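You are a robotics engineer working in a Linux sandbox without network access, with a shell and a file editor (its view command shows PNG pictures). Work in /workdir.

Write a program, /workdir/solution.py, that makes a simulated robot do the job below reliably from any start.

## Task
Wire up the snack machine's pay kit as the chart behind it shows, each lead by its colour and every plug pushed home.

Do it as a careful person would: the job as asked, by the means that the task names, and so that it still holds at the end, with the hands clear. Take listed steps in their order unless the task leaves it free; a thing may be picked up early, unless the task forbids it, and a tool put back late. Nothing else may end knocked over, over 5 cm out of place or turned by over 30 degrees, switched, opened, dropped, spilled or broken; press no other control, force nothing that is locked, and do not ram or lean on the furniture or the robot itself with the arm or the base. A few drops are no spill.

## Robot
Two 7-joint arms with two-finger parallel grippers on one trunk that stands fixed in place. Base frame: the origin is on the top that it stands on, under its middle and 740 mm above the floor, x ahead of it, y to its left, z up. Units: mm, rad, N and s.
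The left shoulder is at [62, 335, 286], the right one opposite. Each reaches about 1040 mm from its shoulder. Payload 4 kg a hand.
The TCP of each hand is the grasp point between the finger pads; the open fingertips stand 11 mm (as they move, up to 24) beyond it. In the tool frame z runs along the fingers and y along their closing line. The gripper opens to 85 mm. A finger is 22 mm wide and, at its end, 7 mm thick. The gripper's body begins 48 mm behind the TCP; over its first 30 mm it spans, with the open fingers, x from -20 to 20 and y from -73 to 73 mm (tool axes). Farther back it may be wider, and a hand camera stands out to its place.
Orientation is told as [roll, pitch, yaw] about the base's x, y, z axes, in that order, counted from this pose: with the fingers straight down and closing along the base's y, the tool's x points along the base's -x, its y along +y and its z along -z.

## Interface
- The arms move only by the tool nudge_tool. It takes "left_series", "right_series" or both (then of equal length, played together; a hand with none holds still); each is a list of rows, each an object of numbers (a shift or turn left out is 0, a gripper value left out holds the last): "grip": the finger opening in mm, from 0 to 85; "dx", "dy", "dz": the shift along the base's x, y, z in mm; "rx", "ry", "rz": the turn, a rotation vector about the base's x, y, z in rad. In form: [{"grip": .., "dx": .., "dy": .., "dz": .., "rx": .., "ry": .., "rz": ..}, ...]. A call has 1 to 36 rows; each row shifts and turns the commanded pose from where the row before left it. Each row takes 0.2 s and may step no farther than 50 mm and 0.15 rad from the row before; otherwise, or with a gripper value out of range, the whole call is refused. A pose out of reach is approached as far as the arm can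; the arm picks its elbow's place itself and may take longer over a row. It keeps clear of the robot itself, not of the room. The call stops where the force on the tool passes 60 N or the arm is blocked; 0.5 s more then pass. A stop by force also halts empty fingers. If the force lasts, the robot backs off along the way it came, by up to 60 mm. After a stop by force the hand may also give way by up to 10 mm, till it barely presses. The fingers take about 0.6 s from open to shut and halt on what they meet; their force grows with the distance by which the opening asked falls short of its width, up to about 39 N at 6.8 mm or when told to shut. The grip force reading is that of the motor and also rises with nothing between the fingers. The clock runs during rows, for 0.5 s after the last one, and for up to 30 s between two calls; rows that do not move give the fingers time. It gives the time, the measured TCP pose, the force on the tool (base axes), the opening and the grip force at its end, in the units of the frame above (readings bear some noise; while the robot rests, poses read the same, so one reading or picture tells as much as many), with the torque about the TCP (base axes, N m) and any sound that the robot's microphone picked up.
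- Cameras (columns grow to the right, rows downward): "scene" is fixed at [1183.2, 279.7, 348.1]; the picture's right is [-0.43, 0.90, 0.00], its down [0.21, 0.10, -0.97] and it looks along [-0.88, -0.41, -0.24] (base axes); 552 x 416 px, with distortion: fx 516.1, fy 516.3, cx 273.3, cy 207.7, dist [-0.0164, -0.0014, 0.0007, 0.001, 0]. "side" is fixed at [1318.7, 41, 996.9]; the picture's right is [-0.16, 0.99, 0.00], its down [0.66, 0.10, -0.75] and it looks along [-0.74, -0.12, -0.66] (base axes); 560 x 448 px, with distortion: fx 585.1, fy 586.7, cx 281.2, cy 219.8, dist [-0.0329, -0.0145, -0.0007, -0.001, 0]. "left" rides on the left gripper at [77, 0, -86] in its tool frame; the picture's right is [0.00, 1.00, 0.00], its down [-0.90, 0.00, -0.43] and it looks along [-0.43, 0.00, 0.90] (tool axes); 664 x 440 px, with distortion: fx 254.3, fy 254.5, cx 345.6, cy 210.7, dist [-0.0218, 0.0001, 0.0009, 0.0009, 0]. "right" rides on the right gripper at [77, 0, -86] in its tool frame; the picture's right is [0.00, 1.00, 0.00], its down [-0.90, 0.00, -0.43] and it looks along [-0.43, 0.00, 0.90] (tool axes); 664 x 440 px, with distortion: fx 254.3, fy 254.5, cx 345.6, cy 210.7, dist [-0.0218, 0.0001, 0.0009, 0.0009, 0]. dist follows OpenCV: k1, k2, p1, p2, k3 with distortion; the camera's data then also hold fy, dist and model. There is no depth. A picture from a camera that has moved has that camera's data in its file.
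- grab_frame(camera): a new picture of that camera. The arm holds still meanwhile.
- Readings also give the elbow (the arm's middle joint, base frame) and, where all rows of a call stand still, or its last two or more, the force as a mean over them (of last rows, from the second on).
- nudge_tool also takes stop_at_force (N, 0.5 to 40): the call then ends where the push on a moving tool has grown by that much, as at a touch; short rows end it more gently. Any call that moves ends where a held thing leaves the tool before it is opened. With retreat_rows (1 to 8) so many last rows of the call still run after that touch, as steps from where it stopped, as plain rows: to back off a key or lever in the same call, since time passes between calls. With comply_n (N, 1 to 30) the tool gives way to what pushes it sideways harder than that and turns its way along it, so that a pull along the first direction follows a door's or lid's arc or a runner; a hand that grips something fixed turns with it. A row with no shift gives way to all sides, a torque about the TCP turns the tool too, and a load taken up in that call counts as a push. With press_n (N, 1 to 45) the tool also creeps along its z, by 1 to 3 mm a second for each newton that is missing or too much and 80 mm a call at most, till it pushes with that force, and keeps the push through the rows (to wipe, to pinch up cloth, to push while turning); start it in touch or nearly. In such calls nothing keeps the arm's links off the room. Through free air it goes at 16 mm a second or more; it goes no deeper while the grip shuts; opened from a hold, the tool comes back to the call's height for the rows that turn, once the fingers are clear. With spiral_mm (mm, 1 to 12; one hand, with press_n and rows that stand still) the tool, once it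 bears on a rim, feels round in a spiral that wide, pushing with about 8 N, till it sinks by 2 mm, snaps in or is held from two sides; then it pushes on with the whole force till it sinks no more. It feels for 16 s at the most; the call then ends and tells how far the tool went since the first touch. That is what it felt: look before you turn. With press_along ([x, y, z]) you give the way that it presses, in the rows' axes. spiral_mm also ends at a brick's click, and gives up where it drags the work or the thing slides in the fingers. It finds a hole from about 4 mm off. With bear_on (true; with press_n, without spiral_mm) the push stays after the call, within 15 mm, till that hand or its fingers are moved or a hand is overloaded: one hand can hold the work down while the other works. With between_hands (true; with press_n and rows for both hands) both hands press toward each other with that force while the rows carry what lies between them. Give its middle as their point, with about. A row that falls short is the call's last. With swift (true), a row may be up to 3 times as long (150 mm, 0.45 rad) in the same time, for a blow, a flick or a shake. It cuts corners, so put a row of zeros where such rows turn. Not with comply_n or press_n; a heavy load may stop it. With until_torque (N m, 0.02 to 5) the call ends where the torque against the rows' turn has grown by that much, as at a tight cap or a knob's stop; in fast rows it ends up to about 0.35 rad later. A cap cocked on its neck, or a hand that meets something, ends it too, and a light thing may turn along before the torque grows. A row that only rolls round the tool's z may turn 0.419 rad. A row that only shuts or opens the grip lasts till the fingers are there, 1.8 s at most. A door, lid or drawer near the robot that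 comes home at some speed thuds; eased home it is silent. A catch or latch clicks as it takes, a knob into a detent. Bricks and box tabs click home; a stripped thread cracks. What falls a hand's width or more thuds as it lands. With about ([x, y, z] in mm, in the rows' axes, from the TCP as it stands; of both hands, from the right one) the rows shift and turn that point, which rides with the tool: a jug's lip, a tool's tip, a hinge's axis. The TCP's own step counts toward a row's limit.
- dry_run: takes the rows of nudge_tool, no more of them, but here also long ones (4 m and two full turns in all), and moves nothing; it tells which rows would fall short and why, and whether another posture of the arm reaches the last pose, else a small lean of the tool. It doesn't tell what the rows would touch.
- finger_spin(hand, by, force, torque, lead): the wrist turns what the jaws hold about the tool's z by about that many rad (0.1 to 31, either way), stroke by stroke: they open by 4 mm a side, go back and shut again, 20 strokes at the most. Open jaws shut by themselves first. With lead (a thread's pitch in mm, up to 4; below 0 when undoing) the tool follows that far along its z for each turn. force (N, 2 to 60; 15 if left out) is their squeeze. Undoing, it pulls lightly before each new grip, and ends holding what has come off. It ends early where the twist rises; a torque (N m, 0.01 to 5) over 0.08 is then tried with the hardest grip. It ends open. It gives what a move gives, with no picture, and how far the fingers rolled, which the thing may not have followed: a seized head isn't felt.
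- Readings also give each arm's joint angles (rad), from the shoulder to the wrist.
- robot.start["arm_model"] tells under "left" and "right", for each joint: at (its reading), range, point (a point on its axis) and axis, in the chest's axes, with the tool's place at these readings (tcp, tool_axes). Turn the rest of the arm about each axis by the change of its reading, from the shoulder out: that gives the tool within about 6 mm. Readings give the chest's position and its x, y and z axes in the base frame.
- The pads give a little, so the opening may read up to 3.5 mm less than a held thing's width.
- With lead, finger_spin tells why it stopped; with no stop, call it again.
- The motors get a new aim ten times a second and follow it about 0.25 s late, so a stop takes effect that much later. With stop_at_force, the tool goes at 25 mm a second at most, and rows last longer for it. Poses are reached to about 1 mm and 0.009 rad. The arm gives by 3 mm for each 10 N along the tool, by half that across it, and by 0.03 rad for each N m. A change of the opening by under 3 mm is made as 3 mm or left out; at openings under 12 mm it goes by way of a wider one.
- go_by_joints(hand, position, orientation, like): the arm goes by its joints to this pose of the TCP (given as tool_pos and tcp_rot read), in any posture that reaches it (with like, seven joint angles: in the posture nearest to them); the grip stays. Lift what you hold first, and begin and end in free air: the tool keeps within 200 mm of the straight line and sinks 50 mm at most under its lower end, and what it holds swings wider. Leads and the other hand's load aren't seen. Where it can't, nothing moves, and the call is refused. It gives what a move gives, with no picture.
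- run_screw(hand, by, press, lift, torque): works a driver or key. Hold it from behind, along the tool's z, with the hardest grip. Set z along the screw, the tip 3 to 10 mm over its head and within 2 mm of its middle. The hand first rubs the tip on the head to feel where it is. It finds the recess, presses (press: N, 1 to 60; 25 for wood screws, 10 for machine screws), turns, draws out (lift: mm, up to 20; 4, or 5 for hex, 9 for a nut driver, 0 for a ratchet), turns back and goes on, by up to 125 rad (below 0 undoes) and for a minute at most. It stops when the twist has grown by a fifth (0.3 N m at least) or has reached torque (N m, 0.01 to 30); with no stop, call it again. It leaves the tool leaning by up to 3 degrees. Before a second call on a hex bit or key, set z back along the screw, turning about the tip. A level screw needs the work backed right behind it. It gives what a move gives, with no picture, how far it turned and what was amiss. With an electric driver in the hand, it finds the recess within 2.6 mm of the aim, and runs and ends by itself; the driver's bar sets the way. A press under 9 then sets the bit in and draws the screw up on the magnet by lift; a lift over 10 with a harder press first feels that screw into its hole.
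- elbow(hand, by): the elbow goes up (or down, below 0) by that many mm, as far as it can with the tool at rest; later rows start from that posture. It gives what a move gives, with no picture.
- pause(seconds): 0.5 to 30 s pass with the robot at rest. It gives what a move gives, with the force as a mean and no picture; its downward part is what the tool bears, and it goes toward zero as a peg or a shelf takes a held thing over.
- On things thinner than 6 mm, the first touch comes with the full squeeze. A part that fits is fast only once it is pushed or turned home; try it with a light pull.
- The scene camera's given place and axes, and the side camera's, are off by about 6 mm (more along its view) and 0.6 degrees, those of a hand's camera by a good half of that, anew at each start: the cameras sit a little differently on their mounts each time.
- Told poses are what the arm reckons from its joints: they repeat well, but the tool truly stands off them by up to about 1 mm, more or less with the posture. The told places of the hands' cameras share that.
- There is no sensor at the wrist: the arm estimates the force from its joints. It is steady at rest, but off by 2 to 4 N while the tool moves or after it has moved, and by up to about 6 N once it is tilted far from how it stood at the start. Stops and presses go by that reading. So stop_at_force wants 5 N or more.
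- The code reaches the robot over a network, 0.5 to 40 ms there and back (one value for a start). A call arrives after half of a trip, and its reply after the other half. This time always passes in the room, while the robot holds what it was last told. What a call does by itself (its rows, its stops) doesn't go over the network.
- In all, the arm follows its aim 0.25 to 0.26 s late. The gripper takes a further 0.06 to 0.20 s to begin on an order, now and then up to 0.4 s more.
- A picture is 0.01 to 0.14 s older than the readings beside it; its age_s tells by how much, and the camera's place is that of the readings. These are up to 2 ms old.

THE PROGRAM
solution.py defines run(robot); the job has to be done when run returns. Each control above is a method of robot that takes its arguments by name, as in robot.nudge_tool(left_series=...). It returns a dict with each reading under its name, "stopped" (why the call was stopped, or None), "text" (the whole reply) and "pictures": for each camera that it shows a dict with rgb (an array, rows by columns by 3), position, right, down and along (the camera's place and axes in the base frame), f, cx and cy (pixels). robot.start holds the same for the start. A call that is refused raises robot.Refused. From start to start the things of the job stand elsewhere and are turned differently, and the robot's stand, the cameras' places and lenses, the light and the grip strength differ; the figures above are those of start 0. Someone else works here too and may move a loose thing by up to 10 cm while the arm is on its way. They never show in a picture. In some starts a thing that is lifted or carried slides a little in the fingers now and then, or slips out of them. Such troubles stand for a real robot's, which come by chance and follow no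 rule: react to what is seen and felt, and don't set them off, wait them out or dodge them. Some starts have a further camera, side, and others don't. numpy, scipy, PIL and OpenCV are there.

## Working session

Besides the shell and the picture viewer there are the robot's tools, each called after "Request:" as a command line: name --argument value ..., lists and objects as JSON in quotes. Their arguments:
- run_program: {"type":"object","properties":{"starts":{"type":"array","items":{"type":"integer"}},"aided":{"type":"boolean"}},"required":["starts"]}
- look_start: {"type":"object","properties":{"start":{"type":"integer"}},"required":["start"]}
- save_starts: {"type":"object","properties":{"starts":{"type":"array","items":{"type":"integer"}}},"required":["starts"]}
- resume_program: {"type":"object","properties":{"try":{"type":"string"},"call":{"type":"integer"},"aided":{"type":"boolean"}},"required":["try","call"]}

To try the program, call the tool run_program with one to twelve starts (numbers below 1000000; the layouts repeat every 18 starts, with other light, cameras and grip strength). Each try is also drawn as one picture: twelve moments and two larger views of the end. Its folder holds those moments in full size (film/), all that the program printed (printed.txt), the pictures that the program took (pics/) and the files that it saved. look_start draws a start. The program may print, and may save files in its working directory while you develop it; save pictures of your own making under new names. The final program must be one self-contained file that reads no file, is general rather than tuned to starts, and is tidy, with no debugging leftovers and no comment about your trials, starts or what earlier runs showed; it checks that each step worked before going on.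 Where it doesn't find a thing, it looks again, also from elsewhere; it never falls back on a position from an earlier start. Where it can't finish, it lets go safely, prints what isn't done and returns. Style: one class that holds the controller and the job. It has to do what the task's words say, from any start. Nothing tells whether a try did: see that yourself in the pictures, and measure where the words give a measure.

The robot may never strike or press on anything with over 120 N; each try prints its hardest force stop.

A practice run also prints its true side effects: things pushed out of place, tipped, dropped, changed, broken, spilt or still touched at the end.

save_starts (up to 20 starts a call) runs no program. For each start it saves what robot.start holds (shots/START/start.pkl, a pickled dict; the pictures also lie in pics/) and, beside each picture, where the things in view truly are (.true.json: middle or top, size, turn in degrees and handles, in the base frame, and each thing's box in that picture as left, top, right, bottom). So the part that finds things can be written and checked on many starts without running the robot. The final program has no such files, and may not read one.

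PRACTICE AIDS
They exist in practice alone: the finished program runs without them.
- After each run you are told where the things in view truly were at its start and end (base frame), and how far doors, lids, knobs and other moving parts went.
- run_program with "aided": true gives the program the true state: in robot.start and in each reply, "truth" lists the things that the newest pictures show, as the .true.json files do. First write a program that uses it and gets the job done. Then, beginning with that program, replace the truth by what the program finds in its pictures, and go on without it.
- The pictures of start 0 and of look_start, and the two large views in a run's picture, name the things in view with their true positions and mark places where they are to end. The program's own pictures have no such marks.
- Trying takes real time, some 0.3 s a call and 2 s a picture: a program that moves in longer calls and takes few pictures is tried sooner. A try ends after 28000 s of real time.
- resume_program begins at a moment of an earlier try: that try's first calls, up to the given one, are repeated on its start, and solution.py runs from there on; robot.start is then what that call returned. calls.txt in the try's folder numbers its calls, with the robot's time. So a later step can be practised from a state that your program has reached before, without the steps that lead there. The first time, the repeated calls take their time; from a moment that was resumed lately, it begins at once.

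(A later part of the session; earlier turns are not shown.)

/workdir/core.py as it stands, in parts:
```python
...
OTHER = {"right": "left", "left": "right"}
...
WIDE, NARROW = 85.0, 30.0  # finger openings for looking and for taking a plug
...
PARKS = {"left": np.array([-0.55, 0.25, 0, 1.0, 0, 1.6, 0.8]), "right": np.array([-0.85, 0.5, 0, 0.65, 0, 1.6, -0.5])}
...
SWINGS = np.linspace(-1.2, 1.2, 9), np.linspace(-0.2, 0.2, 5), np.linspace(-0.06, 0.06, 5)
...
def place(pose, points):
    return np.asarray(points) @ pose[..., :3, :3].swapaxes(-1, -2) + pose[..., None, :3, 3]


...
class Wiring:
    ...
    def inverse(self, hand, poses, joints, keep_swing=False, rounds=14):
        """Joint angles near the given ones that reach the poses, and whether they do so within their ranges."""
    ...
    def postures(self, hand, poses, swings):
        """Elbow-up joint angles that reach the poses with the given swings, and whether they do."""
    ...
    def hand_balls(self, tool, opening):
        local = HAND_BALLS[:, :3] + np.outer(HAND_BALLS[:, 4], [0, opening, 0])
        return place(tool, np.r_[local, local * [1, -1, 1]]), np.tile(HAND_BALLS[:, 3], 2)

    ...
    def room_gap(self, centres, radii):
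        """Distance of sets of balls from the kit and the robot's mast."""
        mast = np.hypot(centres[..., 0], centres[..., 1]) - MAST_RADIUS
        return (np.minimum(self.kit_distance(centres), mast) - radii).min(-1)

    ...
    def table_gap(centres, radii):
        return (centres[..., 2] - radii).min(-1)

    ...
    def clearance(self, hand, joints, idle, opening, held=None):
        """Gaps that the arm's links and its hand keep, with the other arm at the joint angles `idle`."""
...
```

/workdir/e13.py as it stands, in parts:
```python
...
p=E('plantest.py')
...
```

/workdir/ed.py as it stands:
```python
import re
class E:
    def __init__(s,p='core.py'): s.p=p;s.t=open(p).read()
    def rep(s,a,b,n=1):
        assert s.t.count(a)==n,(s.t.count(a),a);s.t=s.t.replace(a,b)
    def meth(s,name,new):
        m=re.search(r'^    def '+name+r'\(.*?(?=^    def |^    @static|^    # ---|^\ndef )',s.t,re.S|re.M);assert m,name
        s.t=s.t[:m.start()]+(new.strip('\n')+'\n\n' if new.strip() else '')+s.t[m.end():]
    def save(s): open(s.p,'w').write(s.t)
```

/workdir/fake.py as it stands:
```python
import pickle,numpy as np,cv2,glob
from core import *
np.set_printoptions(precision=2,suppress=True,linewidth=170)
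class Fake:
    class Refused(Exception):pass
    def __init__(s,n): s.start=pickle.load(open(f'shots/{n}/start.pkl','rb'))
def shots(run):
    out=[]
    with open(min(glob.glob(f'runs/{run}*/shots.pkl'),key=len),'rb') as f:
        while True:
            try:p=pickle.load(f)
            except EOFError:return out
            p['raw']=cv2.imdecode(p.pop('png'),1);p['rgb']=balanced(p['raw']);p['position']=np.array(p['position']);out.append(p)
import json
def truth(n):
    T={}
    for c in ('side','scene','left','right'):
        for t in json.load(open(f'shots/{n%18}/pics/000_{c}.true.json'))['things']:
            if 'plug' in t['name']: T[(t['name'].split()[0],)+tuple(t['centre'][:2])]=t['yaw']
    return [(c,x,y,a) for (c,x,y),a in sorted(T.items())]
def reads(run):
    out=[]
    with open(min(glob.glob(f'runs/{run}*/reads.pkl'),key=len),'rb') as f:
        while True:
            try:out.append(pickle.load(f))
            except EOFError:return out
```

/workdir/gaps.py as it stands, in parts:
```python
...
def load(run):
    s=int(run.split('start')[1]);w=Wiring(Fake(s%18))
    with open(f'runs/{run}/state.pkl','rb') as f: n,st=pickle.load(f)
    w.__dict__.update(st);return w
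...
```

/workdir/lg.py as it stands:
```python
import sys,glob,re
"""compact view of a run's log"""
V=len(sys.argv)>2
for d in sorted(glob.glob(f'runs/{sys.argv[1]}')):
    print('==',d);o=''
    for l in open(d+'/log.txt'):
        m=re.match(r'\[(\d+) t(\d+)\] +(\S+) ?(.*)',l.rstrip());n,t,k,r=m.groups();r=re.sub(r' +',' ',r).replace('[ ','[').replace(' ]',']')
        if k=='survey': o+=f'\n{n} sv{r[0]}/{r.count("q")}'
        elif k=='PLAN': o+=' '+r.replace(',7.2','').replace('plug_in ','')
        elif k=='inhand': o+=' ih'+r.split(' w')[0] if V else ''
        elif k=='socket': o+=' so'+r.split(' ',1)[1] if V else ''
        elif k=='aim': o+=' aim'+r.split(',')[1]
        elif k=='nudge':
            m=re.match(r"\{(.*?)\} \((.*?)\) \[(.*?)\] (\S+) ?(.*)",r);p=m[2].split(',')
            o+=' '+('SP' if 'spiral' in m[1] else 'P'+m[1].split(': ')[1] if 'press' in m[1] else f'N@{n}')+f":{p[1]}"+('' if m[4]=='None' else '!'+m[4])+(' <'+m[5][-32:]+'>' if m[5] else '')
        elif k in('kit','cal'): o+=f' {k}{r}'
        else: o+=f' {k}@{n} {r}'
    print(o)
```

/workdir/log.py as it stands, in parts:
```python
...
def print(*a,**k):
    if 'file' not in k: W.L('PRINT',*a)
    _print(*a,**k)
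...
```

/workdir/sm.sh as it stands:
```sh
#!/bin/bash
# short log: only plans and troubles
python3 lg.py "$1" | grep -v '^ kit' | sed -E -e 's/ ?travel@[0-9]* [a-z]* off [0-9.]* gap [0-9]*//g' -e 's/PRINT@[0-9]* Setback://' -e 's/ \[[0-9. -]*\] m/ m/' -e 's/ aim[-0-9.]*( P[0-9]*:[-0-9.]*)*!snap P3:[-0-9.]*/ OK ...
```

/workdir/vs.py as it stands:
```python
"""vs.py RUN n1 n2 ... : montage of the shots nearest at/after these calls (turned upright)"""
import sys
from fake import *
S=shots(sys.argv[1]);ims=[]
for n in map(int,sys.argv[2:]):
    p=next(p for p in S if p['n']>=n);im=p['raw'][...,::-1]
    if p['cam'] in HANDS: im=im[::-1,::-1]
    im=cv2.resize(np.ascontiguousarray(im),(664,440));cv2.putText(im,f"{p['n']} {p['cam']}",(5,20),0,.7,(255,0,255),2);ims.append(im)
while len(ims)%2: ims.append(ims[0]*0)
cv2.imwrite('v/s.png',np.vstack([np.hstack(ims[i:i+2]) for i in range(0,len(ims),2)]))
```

Request:
run_program --starts '[252,253,254,255,256,261,262,263,264,265,266,285]'

```text
start 252: the program ran to its end; ended at 637 s after 344 calls; force stops 0; side effects: none; picture: runs/045_start252/film.png
truly, at the start (base frame, mm): red lead middle [354.0, -280.0, 5.0]; red plug middle [245.0, -209.0, 8.0], turned 25.0 degrees; red plug middle [372.0, -150.0, 8.0], turned 24.0 degrees; yellow lead middle [345.0, -260.0, 3.0]; yellow plug middle [154.0, -187.0, 8.0], turned 28.0 degrees; yellow plug middle [410.0, -59.0, 8.0], turned 23.0 degrees; green lead middle [631.0, -60.0, 3.0]; green plug middle [580.0, 63.0, 8.0], turned 53.0 degrees; green plug middle [501.0, -52.0, 8.0], turned 55.0 degrees; blue lead middle [529.0, -24.0, 3.0]; blue plug middle [526.0, 181.0, 8.0], turned 44.0 degrees; blue plug middle [324.0, -14.0, 8.0], turned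 42.0 degrees
truly, at the end (base frame, mm): red lead middle [241.0, -110.0, 19.0]; red plug middle [186.0, -108.0, 40.0], turned -134.0 degrees; red plug middle [268.0, -27.0, 40.0], turned -134.0 degrees; yellow lead middle [333.0, -150.0, 14.0]; yellow plug middle [100.0, -192.0, 40.0], turned 45.0 degrees; yellow plug middle [373.0, 80.0, 40.0], turned 45.0 degrees; green lead middle [452.0, 13.0, 24.0]; green plug middle [454.0, 162.0, 40.0], turned 45.0 degrees; green plug middle [302.0, 10.0, 40.0], turned 46.0 degrees; blue lead middle [523.0, 25.0, 13.0]; blue plug middle [540.0, 245.0, 40.0], turned 45.0 degrees; blue plug middle [339.0, 44.0, 40.0], turned 45.0 degrees
All eight plugs are home.

start 253: the program ran to its end; ended at 588 s after 335 calls; force stops 0; side effects: none; picture: runs/045_start253/film.png
truly, at the start (base frame, mm): red lead middle [297.0, -283.0, 3.0]; red plug middle [183.0, -219.0, 8.0], turned 28.0 degrees; red plug middle [307.0, -153.0, 8.0], turned 28.0 degrees; yellow lead middle [339.0, -294.0, 3.0]; yellow plug middle [135.0, -267.0, 8.0], turned 40.0 degrees; yellow plug middle [350.0, -88.0, 8.0], turned 40.0 degrees; green lead middle [596.0, -33.0, 4.0]; green plug middle [572.0, 98.0, 8.0], turned 40.0 degrees; green plug middle [470.0, 3.0, 8.0], turned 42.0 degrees; blue lead middle [620.0, 1.0, 3.0]; blue plug middle [582.0, 210.0, 8.0], turned 53.0 degrees; blue plug middle [423.0, -25.0, 8.0], turned 51.0 degrees
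truly, at the end (base frame, mm): red lead middle [302.0, -146.0, 19.0]; red plug middle [186.0, -109.0, 40.0], turned 45.0 degrees; red plug middle [267.0, -27.0, 40.0], turned 45.0 degrees; yellow lead middle [332.0, -153.0, 14.0]; yellow plug middle [100.0, -192.0, 40.0], turned 45.0 degrees; yellow plug middle [372.0, 80.0, 40.0], turned 45.0 degrees; green lead middle [454.0, 16.0, 20.0]; green plug middle [454.0, 162.0, 40.0], turned 45.0 degrees; green plug middle [302.0, 10.0, 40.0], turned 45.0 degrees; blue lead middle [499.0, 28.0, 13.0]; blue plug middle [540.0, 245.0, 40.0], turned 45.0 degrees; blue plug middle [338.0, 43.0, 40.0], turned 45.0 degrees
All eight plugs are home.

start 254: the program ran to its end; ended at 573 s after 315 calls; force stops 0; side effects: none; picture: runs/045_start254/film.png
truly, at the start (base frame, mm): red lead middle [292.0, -195.0, 3.0]; red plug middle [171.0, -147.0, 8.0], turned 36.0 degrees; red plug middle [285.0, -65.0, 8.0], turned 36.0 degrees; yellow lead middle [315.0, -258.0, 3.0]; yellow plug middle [112.0, -220.0, 8.0], turned 37.0 degrees; yellow plug middle [336.0, -53.0, 8.0], turned 37.0 degrees; green lead middle [563.0, 22.0, 3.0]; green plug middle [536.0, 151.0, 8.0], turned 44.0 degrees; green plug middle [435.0, 54.0, 8.0], turned 44.0 degrees; blue lead middle [582.0, -54.0, 3.0]; blue plug middle [652.0, 139.0, 8.0], turned 23.0 degrees; blue plug middle [394.0, 29.0, 8.0], turned 23.0 degrees
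truly, at the end (base frame, mm): red lead middle [303.0, -145.0, 19.0]; red plug middle [186.0, -108.0, 40.0], turned 45.0 degrees; red plug middle [268.0, -27.0, 40.0], turned 45.0 degrees; yellow lead middle [328.0, -155.0, 14.0]; yellow plug middle [100.0, -192.0, 40.0], turned 45.0 degrees; yellow plug middle [373.0, 80.0, 40.0], turned 45.0 degrees; green lead middle [451.0, 12.0, 25.0]; green plug middle [454.0, 162.0, 40.0], turned 45.0 degrees; green plug middle [302.0, 10.0, 40.0], turned 45.0 degrees; blue lead middle [544.0, 40.0, 13.0]; blue plug middle [540.0, 245.0, 40.0], turned 45.0 degrees; blue plug middle [338.0, 43.0, 40.0], turned 45.0 degrees
All eight plugs are home.

start 255: the program ran to its end; ended at 737 s after 401 calls; force stops 0; side effects: none; picture: runs/045_start255/film.png
truly, at the start (base frame, mm): red lead middle [264.0, -213.0, 3.0]; red plug middle [139.0, -176.0, 8.0], turned 41.0 degrees; red plug middle [244.0, -84.0, 8.0], turned 41.0 degrees; yellow lead middle [476.0, -218.0, -5.0]; yellow plug middle [272.0, -197.0, 8.0], turned 41.0 degrees; yellow plug middle [482.0, -12.0, 8.0], turned 41.0 degrees; green lead middle [503.0, -27.0, 3.0]; green plug middle [449.0, 93.0, 8.0], turned 56.0 degrees; green plug middle [371.0, -23.0, 8.0], turned 56.0 degrees; blue lead middle [617.0, -65.0, -3.0]; blue plug middle [595.0, 140.0, 8.0], turned 48.0 degrees; blue plug middle [412.0, -72.0, 8.0], turned 55.0 degrees
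truly, at the end (base frame, mm): red lead middle [304.0, -145.0, 19.0]; red plug middle [186.0, -108.0, 40.0], turned 45.0 degrees; red plug middle [268.0, -27.0, 40.0], turned 46.0 degrees; yellow lead middle [332.0, -151.0, 14.0]; yellow plug middle [100.0, -192.0, 40.0], turned 45.0 degrees; yellow plug middle [373.0, 80.0, 40.0], turned 45.0 degrees; green lead middle [450.0, 14.0, 18.0]; green plug middle [454.0, 161.0, 40.0], turned 45.0 degrees; green plug middle [302.0, 10.0, 40.0], turned 46.0 degrees; blue lead middle [549.0, 45.0, 14.0]; blue plug middle [540.0, 245.0, 40.0], turned 45.0 degrees; blue plug middle [339.0, 44.0, 40.0], turned 45.0 degrees
All eight plugs are home.

start 256: the program ran to its end; ended at 574 s after 325 calls; force stops 0; side effects: none; picture: runs/045_start256/film.png
truly, at the start (base frame, mm): red lead middle [287.0, -226.0, 3.0]; red plug middle [164.0, -182.0, 8.0], turned 38.0 degrees; red plug middle [275.0, -96.0, 8.0], turned 38.0 degrees; yellow lead middle [438.0, -279.0, -8.0]; yellow plug middle [234.0, -300.0, 8.0], turned 53.0 degrees; yellow plug middle [404.0, -77.0, 8.0], turned 53.0 degrees; green lead middle [569.0, -31.0, 3.0]; green plug middle [569.0, 101.0, 8.0], turned 32.0 degrees; green plug middle [451.0, 26.0, 8.0], turned 32.0 degrees; blue lead middle [592.0, -32.0, 3.0]; blue plug middle [616.0, 172.0, 8.0], turned 36.0 degrees; blue plug middle [390.0, 6.0, 8.0], turned 36.0 degrees
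truly, at the end (base frame, mm): red lead middle [303.0, -146.0, 19.0]; red plug middle [186.0, -108.0, 40.0], turned 45.0 degrees; red plug middle [268.0, -27.0, 40.0], turned 45.0 degrees; yellow lead middle [330.0, -155.0, 14.0]; yellow plug middle [100.0, -192.0, 40.0], turned 45.0 degrees; yellow plug middle [372.0, 80.0, 40.0], turned 45.0 degrees; green lead middle [451.0, 12.0, 24.0]; green plug middle [454.0, 162.0, 40.0], turned 45.0 degrees; green plug middle [302.0, 10.0, 40.0], turned 45.0 degrees; blue lead middle [546.0, 42.0, 13.0]; blue plug middle [540.0, 245.0, 40.0], turned 45.0 degrees; blue plug middle [338.0, 43.0, 40.0], turned 45.0 degrees
All eight plugs are home.

start 261: the program ran to its end; ended at 563 s after 313 calls; force stops 0; side effects: none; picture: runs/045_start261/film.png
truly, at the start (base frame, mm): red lead middle [364.0, -152.0, 3.0]; red plug middle [240.0, -194.0, 8.0], turned 76.0 degrees; red plug middle [273.0, -58.0, 8.0], turned 76.0 degrees; yellow lead middle [332.0, -218.0, 3.0]; yellow plug middle [127.0, -237.0, 8.0], turned 53.0 degrees; yellow plug middle [297.0, -15.0, 8.0], turned 53.0 degrees; green lead middle [527.0, -10.0, 4.0]; green plug middle [447.0, 87.0, 8.0], turned 71.0 degrees; green plug middle [392.0, -41.0, 8.0], turned 76.0 degrees; blue lead middle [628.0, -65.0, -4.0]; blue plug middle [666.0, 139.0, 8.0], turned 32.0 degrees; blue plug middle [436.0, -15.0, 8.0], turned 28.0 degrees
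truly, at the end (base frame, mm): red lead middle [304.0, -144.0, 19.0]; red plug middle [186.0, -108.0, 40.0], turned 46.0 degrees; red plug middle [268.0, -27.0, 40.0], turned 46.0 degrees; yellow lead middle [327.0, -157.0, 14.0]; yellow plug middle [100.0, -192.0, 40.0], turned 45.0 degrees; yellow plug middle [373.0, 80.0, 40.0], turned 45.0 degrees; green lead middle [446.0, 9.0, 24.0]; green plug middle [454.0, 162.0, 40.0], turned 45.0 degrees; green plug middle [302.0, 10.0, 40.0], turned 46.0 degrees; blue lead middle [559.0, 56.0, 14.0]; blue plug middle [540.0, 245.0, 40.0], turned 45.0 degrees; blue plug middle [339.0, 44.0, 40.0], turned 46.0 degrees
All eight plugs are home.

start 262: the program ran to its end; ended at 640 s after 345 calls; force stops 0; side effects: none; picture: runs/045_start262/film.png
truly, at the start (base frame, mm): red lead middle [250.0, -191.0, 3.0]; red plug middle [130.0, -138.0, 8.0], turned 34.0 degrees; red plug middle [247.0, -60.0, 8.0], turned 34.0 degrees; yellow lead middle [392.0, -249.0, 3.0]; yellow plug middle [189.0, -284.0, 8.0], turned 57.0 degrees; yellow plug middle [341.0, -49.0, 8.0], turned 57.0 degrees; green lead middle [584.0, -93.0, 3.0]; green plug middle [518.0, 21.0, 8.0], turned 62.0 degrees; green plug middle [453.0, -103.0, 8.0], turned 62.0 degrees; blue lead middle [576.0, -32.0, 3.0]; blue plug middle [640.0, 163.0, 8.0], turned 22.0 degrees; blue plug middle [381.0, 57.0, 8.0], turned 22.0 degrees
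truly, at the end (base frame, mm): red lead middle [304.0, -145.0, 19.0]; red plug middle [186.0, -108.0, 40.0], turned 45.0 degrees; red plug middle [268.0, -27.0, 40.0], turned 46.0 degrees; yellow lead middle [331.0, -154.0, 15.0]; yellow plug middle [100.0, -192.0, 40.0], turned 45.0 degrees; yellow plug middle [372.0, 80.0, 40.0], turned 45.0 degrees; green lead middle [454.0, 16.0, 20.0]; green plug middle [454.0, 162.0, 40.0], turned 45.0 degrees; green plug middle [302.0, 10.0, 40.0], turned 46.0 degrees; blue lead middle [511.0, 38.0, 14.0]; blue plug middle [540.0, 245.0, 40.0], turned 45.0 degrees; blue plug middle [338.0, 43.0, 40.0], turned 45.0 degrees
All eight plugs are home.

start 263: the program ran to its end; ended at 713 s after 381 calls; force stops 0; side effects: none; picture: runs/045_start263/film.png
truly, at the start (base frame, mm): red lead middle [315.0, -220.0, 3.0]; red plug middle [185.0, -210.0, 8.0], turned 53.0 degrees; red plug middle [269.0, -98.0, 8.0], turned 53.0 degrees; yellow lead middle [304.0, -276.0, 3.0]; yellow plug middle [104.0, -224.0, 8.0], turned 33.0 degrees; yellow plug middle [340.0, -72.0, 8.0], turned 33.0 degrees; green lead middle [468.0, 2.0, 3.0]; green plug middle [412.0, 120.0, 8.0], turned 56.0 degrees; green plug middle [334.0, 3.0, 8.0], turned 56.0 degrees; blue lead middle [646.0, -61.0, -6.0]; blue plug middle [617.0, 140.0, 8.0], turned 51.0 degrees; blue plug middle [442.0, -78.0, 8.0], turned 51.0 degrees
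truly, at the end (base frame, mm): red lead middle [303.0, -145.0, 19.0]; red plug middle [186.0, -109.0, 40.0], turned 44.0 degrees; red plug middle [268.0, -27.0, 40.0], turned 45.0 degrees; yellow lead middle [328.0, -154.0, 14.0]; yellow plug middle [100.0, -192.0, 40.0], turned 45.0 degrees; yellow plug middle [372.0, 80.0, 40.0], turned 45.0 degrees; green lead middle [452.0, 15.0, 19.0]; green plug middle [454.0, 162.0, 40.0], turned 45.0 degrees; green plug middle [302.0, 10.0, 40.0], turned 45.0 degrees; blue lead middle [550.0, 46.0, 14.0]; blue plug middle [540.0, 245.0, 40.0], turned 45.0 degrees; blue plug middle [339.0, 44.0, 40.0], turned 45.0 degrees
All eight plugs are home.

start 264: the program ran to its end; ended at 581 s after 328 calls; force stops 0; side effects: none; picture: runs/045_start264/film.png
truly, at the start (base frame, mm): red lead middle [283.0, -233.0, 3.0]; red plug middle [162.0, -182.0, 8.0], turned 35.0 degrees; red plug middle [277.0, -102.0, 8.0], turned 35.0 degrees; yellow lead middle [398.0, -290.0, -3.0]; yellow plug middle [192.0, -298.0, 8.0], turned 49.0 degrees; yellow plug middle [375.0, -86.0, 8.0], turned 49.0 degrees; green lead middle [594.0, 81.0, 3.0]; green plug middle [526.0, 194.0, 8.0], turned 63.0 degrees; green plug middle [462.0, 69.0, 8.0], turned 63.0 degrees; blue lead middle [647.0, 44.0, 3.0]; blue plug middle [572.0, 234.0, 8.0], turned 65.0 degrees; blue plug middle [452.0, -19.0, 8.0], turned 65.0 degrees
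truly, at the end (base frame, mm): red lead middle [303.0, -145.0, 19.0]; red plug middle [186.0, -108.0, 40.0], turned 45.0 degrees; red plug middle [268.0, -27.0, 40.0], turned 45.0 degrees; yellow lead middle [330.0, -154.0, 14.0]; yellow plug middle [100.0, -192.0, 40.0], turned 45.0 degrees; yellow plug middle [373.0, 80.0, 40.0], turned 46.0 degrees; green lead middle [451.0, 13.0, 24.0]; green plug middle [454.0, 162.0, 40.0], turned 46.0 degrees; green plug middle [302.0, 10.0, 40.0], turned 45.0 degrees; blue lead middle [551.0, 47.0, 13.0]; blue plug middle [540.0, 245.0, 40.0], turned 45.0 degrees; blue plug middle [339.0, 44.0, 40.0], turned 46.0 degrees
All eight plugs are home.

start 265: the program ran to its end; ended at 644 s after 342 calls; force stops 0; side effects: none; picture: runs/045_start265/film.png
truly, at the start (base frame, mm): red lead middle [371.0, -269.0, 5.0]; red plug middle [260.0, -196.0, 8.0], turned 25.0 degrees; red plug middle [389.0, -141.0, 8.0], turned 26.0 degrees; yellow lead middle [363.0, -219.0, 3.0]; yellow plug middle [163.0, -252.0, 8.0], turned 56.0 degrees; yellow plug middle [317.0, -18.0, 8.0], turned 56.0 degrees; green lead middle [530.0, 14.0, 3.0]; green plug middle [516.0, 146.0, 8.0], turned 38.0 degrees; green plug middle [406.0, 59.0, 8.0], turned 38.0 degrees; blue lead middle [614.0, -28.0, 3.0]; blue plug middle [579.0, 174.0, 8.0], turned 53.0 degrees; blue plug middle [410.0, -50.0, 8.0], turned 53.0 degrees
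truly, at the end (base frame, mm): red lead middle [303.0, -89.0, 35.0]; red plug middle [186.0, -108.0, 40.0], turned 45.0 degrees; red plug middle [268.0, -27.0, 40.0], turned 45.0 degrees; yellow lead middle [329.0, -155.0, 14.0]; yellow plug middle [100.0, -192.0, 40.0], turned 45.0 degrees; yellow plug middle [372.0, 80.0, 40.0], turned 45.0 degrees; green lead middle [451.0, 12.0, 24.0]; green plug middle [454.0, 162.0, 40.0], turned 45.0 degrees; green plug middle [302.0, 10.0, 40.0], turned 45.0 degrees; blue lead middle [548.0, 44.0, 13.0]; blue plug middle [540.0, 245.0, 40.0], turned 45.0 degrees; blue plug middle [339.0, 44.0, 40.0], turned 45.0 degrees
All eight plugs are home.

start 266: the program ran to its end; ended at 632 s after 338 calls; force stops 0; side effects: none; picture: runs/045_start266/film.png
truly, at the start (base frame, mm): red lead middle [387.0, -112.0, 3.0]; red plug middle [257.0, -107.0, 8.0], turned 56.0 degrees; red plug middle [336.0, 8.0, 8.0], turned 56.0 degrees; yellow lead middle [405.0, -275.0, -2.0]; yellow plug middle [199.0, -265.0, 8.0], turned 45.0 degrees; yellow plug middle [399.0, -68.0, 8.0], turned 45.0 degrees; green lead middle [648.0, -19.0, 4.0]; green plug middle [562.0, 84.0, 8.0], turned 71.0 degrees; green plug middle [520.0, -50.0, 8.0], turned 71.0 degrees; blue lead middle [625.0, 3.0, 3.0]; blue plug middle [627.0, 205.0, 8.0], turned 42.0 degrees; blue plug middle [418.0, 18.0, 8.0], turned 42.0 degrees
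truly, at the end (base frame, mm): red lead middle [303.0, -145.0, 19.0]; red plug middle [186.0, -108.0, 40.0], turned 45.0 degrees; red plug middle [268.0, -27.0, 40.0], turned 45.0 degrees; yellow lead middle [331.0, -153.0, 13.0]; yellow plug middle [100.0, -192.0, 40.0], turned 45.0 degrees; yellow plug middle [373.0, 80.0, 40.0], turned 45.0 degrees; green lead middle [458.0, 22.0, 21.0]; green plug middle [454.0, 162.0, 40.0], turned 45.0 degrees; green plug middle [302.0, 10.0, 40.0], turned 46.0 degrees; blue lead middle [487.0, 14.0, 17.0]; blue plug middle [540.0, 245.0, 40.0], turned 45.0 degrees; blue plug middle [339.0, 44.0, 40.0], turned 45.0 degrees
All eight plugs are home.

start 285: the program ran to its end; ended at 764 s after 399 calls; force stops 0; side effects: none; picture: runs/045_start285/film.png
truly, at the start (base frame, mm): red lead middle [535.0, -136.0, 5.0]; red plug middle [420.0, -72.0, 8.0], turned 29.0 degrees; red plug middle [543.0, -6.0, 8.0], turned 28.0 degrees; yellow lead middle [471.0, -107.0, 3.0]; yellow plug middle [278.0, -30.0, 8.0], turned 26.0 degrees; yellow plug middle [532.0, 88.0, 8.0], turned 26.0 degrees; green lead middle [696.0, 79.0, 3.0]; green plug middle [736.0, 200.0, 8.0], turned 10.0 degrees; green plug middle [599.0, 175.0, 8.0], turned 10.0 degrees; blue lead middle [804.0, 110.0, -2.0]; blue plug middle [735.0, 302.0, 8.0], turned 63.0 degrees; blue plug middle [607.0, 53.0, 8.0], turned 63.0 degrees
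truly, at the end (base frame, mm): red lead middle [445.0, -4.0, 19.0]; red plug middle [328.0, 33.0, 40.0], turned 45.0 degrees; red plug middle [409.0, 114.0, 40.0], turned 45.0 degrees; yellow lead middle [476.0, -7.0, 15.0]; yellow plug middle [242.0, -50.0, 40.0], turned 45.0 degrees; yellow plug middle [514.0, 222.0, 40.0], turned 45.0 degrees; green lead middle [592.0, 155.0, 19.0]; green plug middle [595.0, 303.0, 40.0], turned 45.0 degrees; green plug middle [443.0, 151.0, 40.0], turned 45.0 degrees; blue lead middle [662.0, 165.0, 13.0]; blue plug middle [681.0, 386.0, 40.0], turned 45.0 degrees; blue plug middle [480.0, 185.0, 40.0], turned 45.0 degrees
All eight plugs are home.
```

```bash
cd /workdir && grep -c LEANT runs/045_*/log.txt | cut -d: -f2 | tr '\n' ' '; ./sm.sh 045_start252 200; ./sm.sh 045_start265 200; python3 t7.py 045_start252 045_start265
```

```text
0 0 0 0 0 0 0 0 0 0 0 0 == runs/045_start252
48 yellow (-267,-45,-17) -> -310 L m-5 OK
85 red (-219,-124,-20) -> -190 REL R m51 spot(-210,-90,-0) 
111 red (-208,-94,27) -> -190 R m29 OK
145 green (209,-174,7) -> 190 R m24 OK
174 red (-158,-165,-136) -> -75 R m25 OK
203 green (71,-193,32) -> -25 REL R m49 spot(90,-200,-0) h2.0/0.0 
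223 yellow (2,-138,-23) -> 75 R m36 OK
252 blue (-24,-43,-3) -> 25 R m36 OK
279 green (87,-194,32) -> -25 R m36 OK
308 blue (255,-51,-3) -> 310 L m26 OK seated@341 proud [] PRINT@344 All eight plugs are home.
== runs/045_start265
49 yellow (-308,-100,12) -> -310 REL R m38 spot(-240,-48,0) h0.0/0.1 
76 yellow (-240,-45,-14) -> -310 L m-4 OK
112 blue (287,-90,8) -> 310 L m25 OK
144 red (-200,-119,-37) -> -190 REL R m56 spot(-180,-65,0) 
165 red (-182,-59,38) -> -190 L m14 OK
195 green (219,-67,-7) -> 190 R m34 OK
220 red (-109,-170,-161) -> -75 R m36 OK
248 blue (9,-129,8) -> 25 R m37 OK
270 green (82,-51,-7) -> -25 REL R m51 spot(120,-90,0) h1.0/0.0 
286 yellow (-33,-42,9) -> 75 R m37 OK
311 green (116,-89,-3) -> -25 R m36 OK seated@339 proud [] PRINT@342 All eight plugs are home.
```

View /workdir/runs/045_start252/film.png

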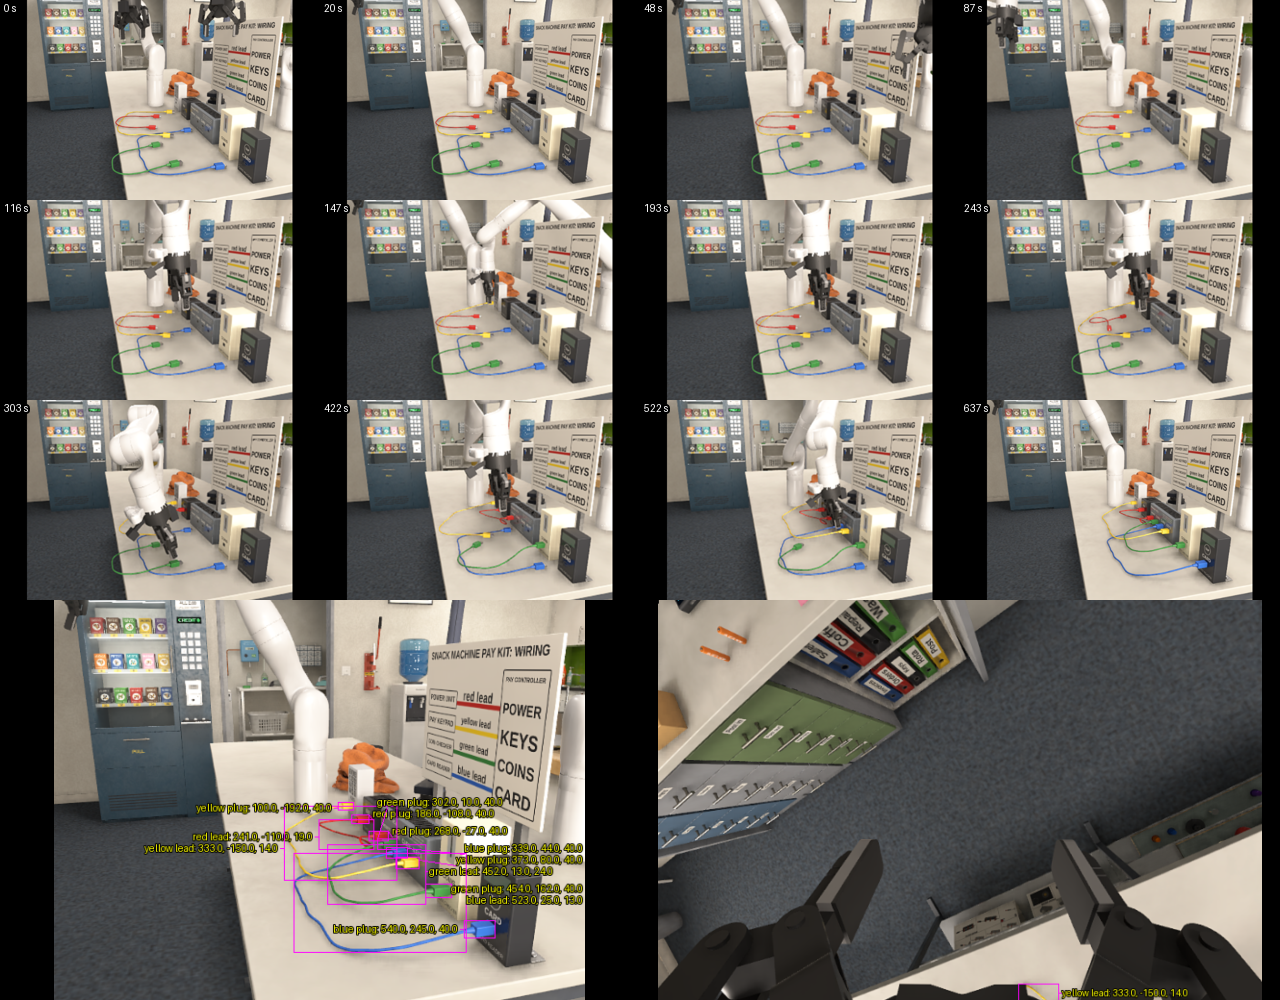

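```bash
cd /workdir && python3 - <<'EOF'
from fake import *
print([(p['n'],p['cam']) for p in shots('045_start252') if 70<p['n']<205])
EOF
sed -n 1,40p runs/045_start252/log.txt | cut -c1-170 | sed -n 12,34p; python3 vs.py 045_start252 84 88 110 114 144 173
```

```text
[(82, 'right'), (85, 'right'), (90, 'right'), (108, 'right'), (111, 'right'), (115, 'right'), (129, 'right'), (142, 'right'), (145, 'right'), (148, 'right'), (159, 'right'), (171, 'right'), (174, 'right'), (179, 'right'), (189, 'right'), (200, 'right'), (203, 'right')]
[66 t144]   aim (-309.4,-8.5,39.6,-0)
[70 t149]   nudge {'press_n': 10} (-309.2,-13.9,39.8,0) [ 1.96 -9.   -2.4 ] None 
[71 t152]   nudge {'press_n': 16} (-309.1,-12.3,39.3,0) [ -0.08 -15.49  -3.7 ] None 
[72 t154]   nudge {'press_n': 22} (-309.3,-8.1,39.7,0) [ -1.56 -21.69  -6.1 ] snap 
[73 t157]   nudge {'press_n': 3} (-309.4,-8.1,39.5,-0) [ 2.8 -3.   1.6] None 
[85 t179] survey 2 r(-219.1,-124.2,7.2,-20)q0.85 r(-88.4,-174.1,7.2,-21)q0.78 y(2.7,-138.3,7.2,-23)q0.83 g(71.1,-198.3,7.2,10)q0.85 g(209.0,-174.7,7.2,7)q0.77 b(-24.1,-43
[85 t179] PLAN red (-219.1,-124.2,7.2,-20) -> -190 relocate right [30  0  4  3] m51 spot(-210.0,-90.0,7.2,-0) h0.0/0.0  12s
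[111 t239] survey 2 r(-208.6,-94.5,7.2,27)q0.79 r(-84.3,-188.3,7.2,-96)q0.79 y(2.5,-138.3,7.2,-23)q0.83 g(71.0,-198.4,7.2,9)q0.85 g(209.1,-174.7,7.2,7)q0.77 b(-24.3,-43.9
[111 t239] PLAN red (-208.6,-94.5,7.2,27) -> -190 plug_in right [20.  0.  4.  3.] m29  h0.0/0.0  1s
[129 t270]   inhand [0.05 1.02 0.04] q0.80 w17.2
[129 t270]   socket -190 [0.9  2.82] q0.90
[129 t270]   aim (-189.1,-12.3,39.6,-0)
[133 t276]   nudge {'press_n': 10} (-188.9,-16.9,39.4,0) [ -0.46 -10.25   4.1 ] None 
[134 t278]   nudge {'press_n': 16} (-189.1,-11.5,39.6,-0) [ -1.92 -15.75   4.4 ] snap 
[135 t280]   nudge {'press_n': 3} (-189.1,-11.6,39.8,0) [-0.81 -3.74  3.2 ] None 
[145 t297] survey 2 r(-158.6,-165.3,7.2,-136)q0.76 y(2.6,-138.4,7.2,-23)q0.83 g(70.9,-198.5,7.2,10)q0.86 g(209.0,-174.9,7.2,7)q0.78 b(-24.1,-43.9,7.2,-3)q0.80 b(255.6,-51
[145 t297] PLAN green (209.0,-174.9,7.2,7) -> 190 plug_in right [20.  0.  4.  3.] m24  h0.0/0.0  0s
[159 t314]   inhand [-0.01  0.81  0.01] q0.81 w17.2
[159 t314]   socket 190 [ 0.43 -3.08] q0.95
[159 t314]   aim (190.4,-18.0,39.6,-0)
[163 t319]   nudge {'press_n': 10} (190.5,-21.3,39.1,-0) [-0.37 -8.76 -1.6 ] None 
[164 t321]   nudge {'press_n': 16} (190.3,-15.6,38.9,-0) [ -2.82 -13.55   1.1 ] snap 
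[165 t324]   nudge {'press_n': 3} (190.5,-15.7,39.2,0) [-1.8  -3.02 -1.  ] None 
```

View /workdir/v/s.png

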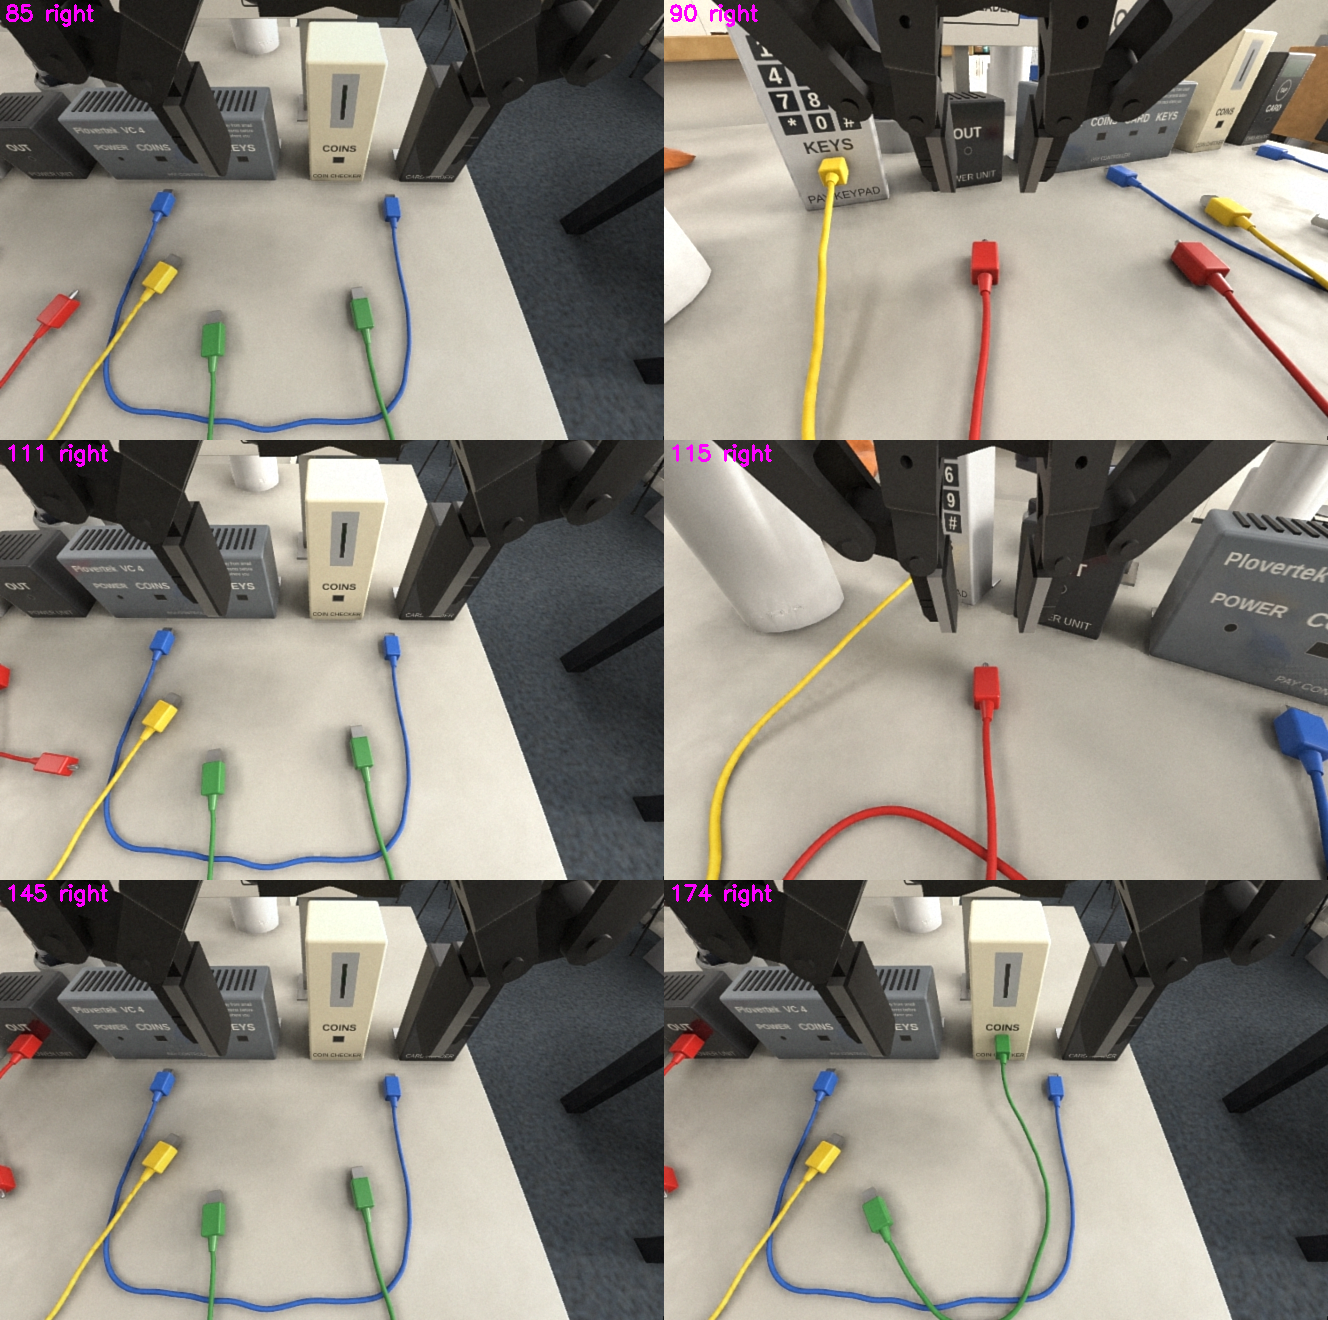

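```bash
cd /workdir && cat > q9.py <<'EOF'
import sys
from fake import *
run,a,b,h=sys.argv[1],int(sys.argv[2]),int(sys.argv[3]),sys.argv[4]
for n,name,kw,r in reads(run):
    if a<=n<=b: print(n,name,np.array(r[h+'_tool_pos']),np.degrees(r[h+'_tcp_rot']).round(),np.array(r[h+'_joint angles']),r[h+'_gripper_width'])
EOF
python3 q9.py 045_start252 88 107 right; python3 - <<'EOF'
import pickle
s=pickle.load(open('/workdir/shots/0/start.pkl','rb'));print(s['arm_model']['right']['range'])
EOF
```

```text
88 go_by_joints [ 274.2 -150.6  155.5] [ 27. -19. 112.] [-0.34  0.85 -1.17  1.91  0.32  1.22 -2.09] 30.4
89 go_by_joints [ 253.7 -223.4   89.1] [  0. -30. 115.] [-0.98  1.24 -1.56  2.41  0.98  0.91 -2.37] 30.4
91 nudge_tool [ 252.3 -223.9   59.2] [  0. -30. 115.] [-0.96  1.28 -1.45  2.44  1.1   0.85 -2.4 ] 30.4
92 nudge_tool [ 253.4 -224.3   28.9] [  0. -30. 115.] [-0.93  1.33 -1.35  2.45  1.24  0.81 -2.46] 30.4
93 nudge_tool [ 253.4 -224.4   28.9] [ -1. -30. 115.] [-0.94  1.33 -1.35  2.45  1.25  0.81 -2.44] 30.4
94 nudge_tool [ 252.  -223.7   28.8] [  0. -30. 115.] [-0.93  1.33 -1.35  2.45  1.23  0.81 -2.44] 30.4
95 nudge_tool [ 252.  -223.7   28.9] [  0. -30. 115.] [-0.93  1.33 -1.35  2.44  1.23  0.81 -2.43] 16.8
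96 nudge_tool [ 251.8 -223.4   88.8] [  0. -30. 115.] [-0.98  1.23 -1.55  2.42  0.98  0.9  -2.36] 16.8
97 go_by_joints [ 239.9 -203.6  211.8] [  0. -30. 115.] [-1.03  1.05 -1.95  2.28  0.58  1.1  -2.35] 16.8
98 go_by_joints [ 145.1 -235.   165.8] [ 40. -26. 118.] [-0.43  0.78 -1.07  2.2   0.17  1.22 -1.76] 16.8
99 go_by_joints [ 141.2 -216.9  182.5] [ 51. -26. 113.] [ 0.14  0.6  -0.31  2.12 -0.17  1.36 -1.3 ] 16.8
100 go_by_joints [ 202.6 -134.3  226.2] [ 25. -37. 122.] [ 0.67  0.38  0.45  2.04 -0.54  1.49 -0.81] 16.8
101 go_by_joints [ 240.2 -189.5   88.9] [  0. -30. 136.] [ 0.59  0.55  0.65  2.36 -0.83  0.98 -0.01] 16.8
102 nudge_tool [ 239.2 -189.4   43.5] [  0. -30. 136.] [ 0.53  0.7   0.58  2.39 -0.99  0.9   0.17] 16.8
103 nudge_tool [ 239.1 -189.4   29.8] [  0. -30. 136.] [ 0.51  0.75  0.55  2.39 -1.04  0.87  0.22] 16.8
104 nudge_tool [ 239.2 -189.4   29.8] [  0. -30. 136.] [ 0.51  0.75  0.55  2.39 -1.04  0.87  0.22] 30.0
105 nudge_tool [ 238.6 -189.7   89.7] [  0. -30. 136.] [ 0.59  0.55  0.65  2.37 -0.83  0.97 -0.02] 29.5
106 go_by_joints [ 294.7 -186.9  187.4] [  0.  -5. 136.] [ 0.51  0.11  0.07  2.18 -0.12  0.88 -1.15] 29.5
107 nudge_tool [ 294.7 -186.9  187.3] [  0.  -5. 136.] [ 0.51  0.11  0.07  2.18 -0.12  0.88 -1.15] 85.3
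[[-3.05433, 3.05433], [-2.19911, 2.19911], [-3.05433, 3.05433], [0.03491, 2.53073], [-3.05433, 3.05433], [-2.04204, 2.04204], [-3.05433, 3.05433]]
```

```bash
cd /workdir && cat > cs.py <<'EOF'
"""cs.py 'NNN_*': carries that go high or roll"""
import sys,glob,re
from fake import *
from scipy.spatial.transform import Rotation as R
tot=0
for d in sorted(glob.glob('runs/'+sys.argv[1])):
    run=d.split('/')[1];plans=[(int(l[1:].split()[0]),l) for l in open(d+'/log.txt') if 'PLAN ' in l]
    Rd=reads(run)
    for (n,l),(m,_) in zip(plans,plans[1:]+[(1e9,'')]):
        if ' pull ' in l: continue
        h='left' if ' left ' in l else 'right'
        rs=[r for k,name,kw,r in Rd if n<k<m and 14<r[h+'_gripper_width']<28 ]
        if not rs: continue
        tot+=1
        z=max(r[h+'_tool_pos'][2] for r in rs);roll=max(abs(np.degrees(np.arcsin(R.from_euler('xyz',r[h+'_tcp_rot']).as_matrix()[2,1]))) for r in rs)
        J=np.array([r[h+'_joint angles'] for r in rs]);P=np.array([r[h+'_tool_pos'] for r in rs])[:,:2]
        det=np.linalg.norm(np.diff(P,axis=0),axis=1).sum()-np.linalg.norm(P[-1]-P[0])
        if (z>float(sys.argv[2]) or roll>20) : print(run,'L',int(run.split('start')[1])%18,n,re.sub(r'\.\d|PLAN |,7\.2','',l.split('] ',1)[1])[:72].strip(),f'| z{z:.0f} roll{roll:.0f} sw {J[0,2]:.1f}>{J[-1,2]:.1f} j7 {np.ptp(J[:,6]):.1f} det{det:.0f}')
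print(tot)
EOF
python3 cs.py '04[345]_*' 150
```

```text
043_start119 L 11 126 blue (291,-139,7) -> 310 plug_in left [7.  0.  4.  5] m12  h0/0  0s | z163 roll2 sw -1.2>-0.0 j7 0.8 det9
045_start252 L 0 85 red (-219,-124,-20) -> -190 relocate right [30  0  4  3] m51 spot(-210,- | z226 roll44 sw -1.3>0.6 j7 2.7 det276
045_start252 L 0 111 red (-208,-94,27) -> -190 plug_in right [20.  0.  4.  3.] m29  h0/0  1s | z117 roll41 sw 0.8>-1.4 j7 3.1 det270
045_start255 L 3 186 red (-269,-25,-4) -> -190 relocate right [50  0  9  3] m38 spot(-240,-48 | z248 roll28 sw -1.2>0.2 j7 2.2 det210
045_start256 L 4 50 yellow (-292,-184,8) -> -310 relocate right [20  0  4  3] m37 spot(-180, | z114 roll33 sw -1.2>0.8 j7 1.8 det130
045_start261 L 9 131 red (-213,-111,30) -> -190 plug_in right [20.  0.  4.  3.] m29  h0/0  1s | z203 roll33 sw 0.8>-1.4 j7 3.2 det237
045_start262 L 10 215 red (-112,-23,19) -> -75 plug_in right [13.   0.   8.   4] m35  h0/0  1s | z117 roll40 sw -1.2>0.8 j7 1.8 det387
045_start265 L 13 49 yellow (-308,-100,12) -> -310 relocate right [40  0  4  3] m38 spot(-240 | z154 roll16 sw 0.5>-1.3 j7 2.6 det284
045_start266 L 14 56 yellow (-292,-132,-0) -> -310 relocate right [30  0  4  3] m41 spot(-210 | z146 roll33 sw -1.2>0.6 j7 2.1 det115
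045_start266 L 14 224 red (-139,-59,11) -> -190 plug_in right [13.   0.   8.   4] m34  h0/0  1 | z134 roll48 sw 0.9>-1.4 j7 2.9 det285
420
```

```bash
cd /workdir && python3 - <<'EOF'
from ed import *
e=E()
e.meth('reach','''
    def reach(self, hand, stages, opening=NARROW, like=np.nan):
        """How much room the arm has on each of several ways of its tool, and its best posture at their ends.

        `stages` holds the ways' first poses, their second poses and so on. Where there is too little room it is -inf.
        Swings far from those in `like` count as less room: to get between them the hand strays and drags its lead.
        """
        def strain(swings, rows):
            return 20 * np.fmax(0, np.abs(swings - np.resize(like, len(merit))[rows]) - 1)

        balls = self.hand_balls(np.array(stages), opening)
        hand_gap = self.room_gap(*balls).min(0)
        wrist = np.linalg.norm(place(stages[0], [[0, 0, -310]])[:, 0] - self.arms[hand]["points"][1], axis=1)
        merit = np.where((wrist < 740) & (hand_gap > 1.5) & (self.table_gap(*balls).min(0) > 0.5), 0, -np.inf)
        swing, best = np.zeros(len(merit)), np.zeros((len(merit), 7))
        for steps in SWINGS:
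            ways = np.flatnonzero(merit > -30)
            if not len(ways):
                break
            rows, swings = np.repeat(ways, len(steps)), (swing[ways, None] + steps).ravel()
            joints, reached = self.postures(hand, stages[0][rows], swings)
            room = 40
            for stage in stages:
                joints, still = self.inverse(hand, stage[rows], joints, rounds=4)
                gap, _ = self.clearance(hand, joints, PARKS[OTHER[hand]], opening)
                reached &= still
                # A straight elbow or wrist counts as a lack of room, too.
                room = np.minimum(room, np.min([gap, 50 * joints[:, 3] - 6, 50 * np.abs(joints[:, 5]) - 5], 0))
            room = np.where(reached, room, -np.inf)
            worth = room - 2 * np.abs(swings) - strain(swings, rows) - 40 * (room <= self.least_room)
            chosen = worth.reshape(len(ways), -1).argmax(1) + len(steps) * np.arange(len(ways))
            merit[ways], swing[ways], best[ways] = room[chosen], swings[chosen], joints[chosen]
        worth = np.minimum(merit, 4 * hand_gap) - 3 * np.abs(swing)
        return np.where(merit > self.least_room, worth, -np.inf), best
''')
e.save()
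EOF
grep -n "reach_plugs\|reach_table\|reach_loose\|reach_socket\|self.reach(" core.py
```

```text
660:            merit, postures = self.reach(hand, [goal[None], self.tool(hand)[None]])
689:        merit, joints = self.reach(hand, [poses], WIDE)
920:    def reach_plugs(self, hand, plugs, grips, *offsets):
924:        merit, joints = self.reach(hand, stages)
927:    def reach_table(self, hand, plugs, grips):
928:        return self.reach_plugs(hand, plugs, grips, np.divide(LIFT, 2), LIFT)
930:    def reach_socket(self, hand, socket):
932:        merit, joints = self.reach_plugs(hand, self.home(socket)[None], PLUGGING_GRIPS, (0, back, 0), (0, back - 4, 22))
938:            if all(any(np.isfinite(self.reach_socket(hand, socket)[0]).any() for hand in HANDS)
952:    def reach_loose(self, hand, plug, grips):
953:        merit, joints = self.reach_table(hand, plug["pose"][None], grips)
1001:                grips = PLUGGING_GRIPS[np.isfinite(self.reach_socket(hand, socket)[0])]
1003:                    onward = np.maximum(onward, self.reach_table(hand, spots, grips[[0, -1]])[0].max(1))
1011:            take, above = self.reach_loose(hand, plug, PLUGGING_GRIPS)
1012:            put, entries = self.reach_socket(hand, plug["socket"])
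1050:            take, above = self.reach_loose(hand, plug, MOVING_GRIPS)
1056:                put, entries = self.reach_table(hand, spots[few], MOVING_GRIPS[best])
1086:            worth = np.minimum(self.reach_table(hand, holds, CABLE_GRIPS)[0][at], 15) - cost
1092:                merit, above = self.reach(hand, stages)
```

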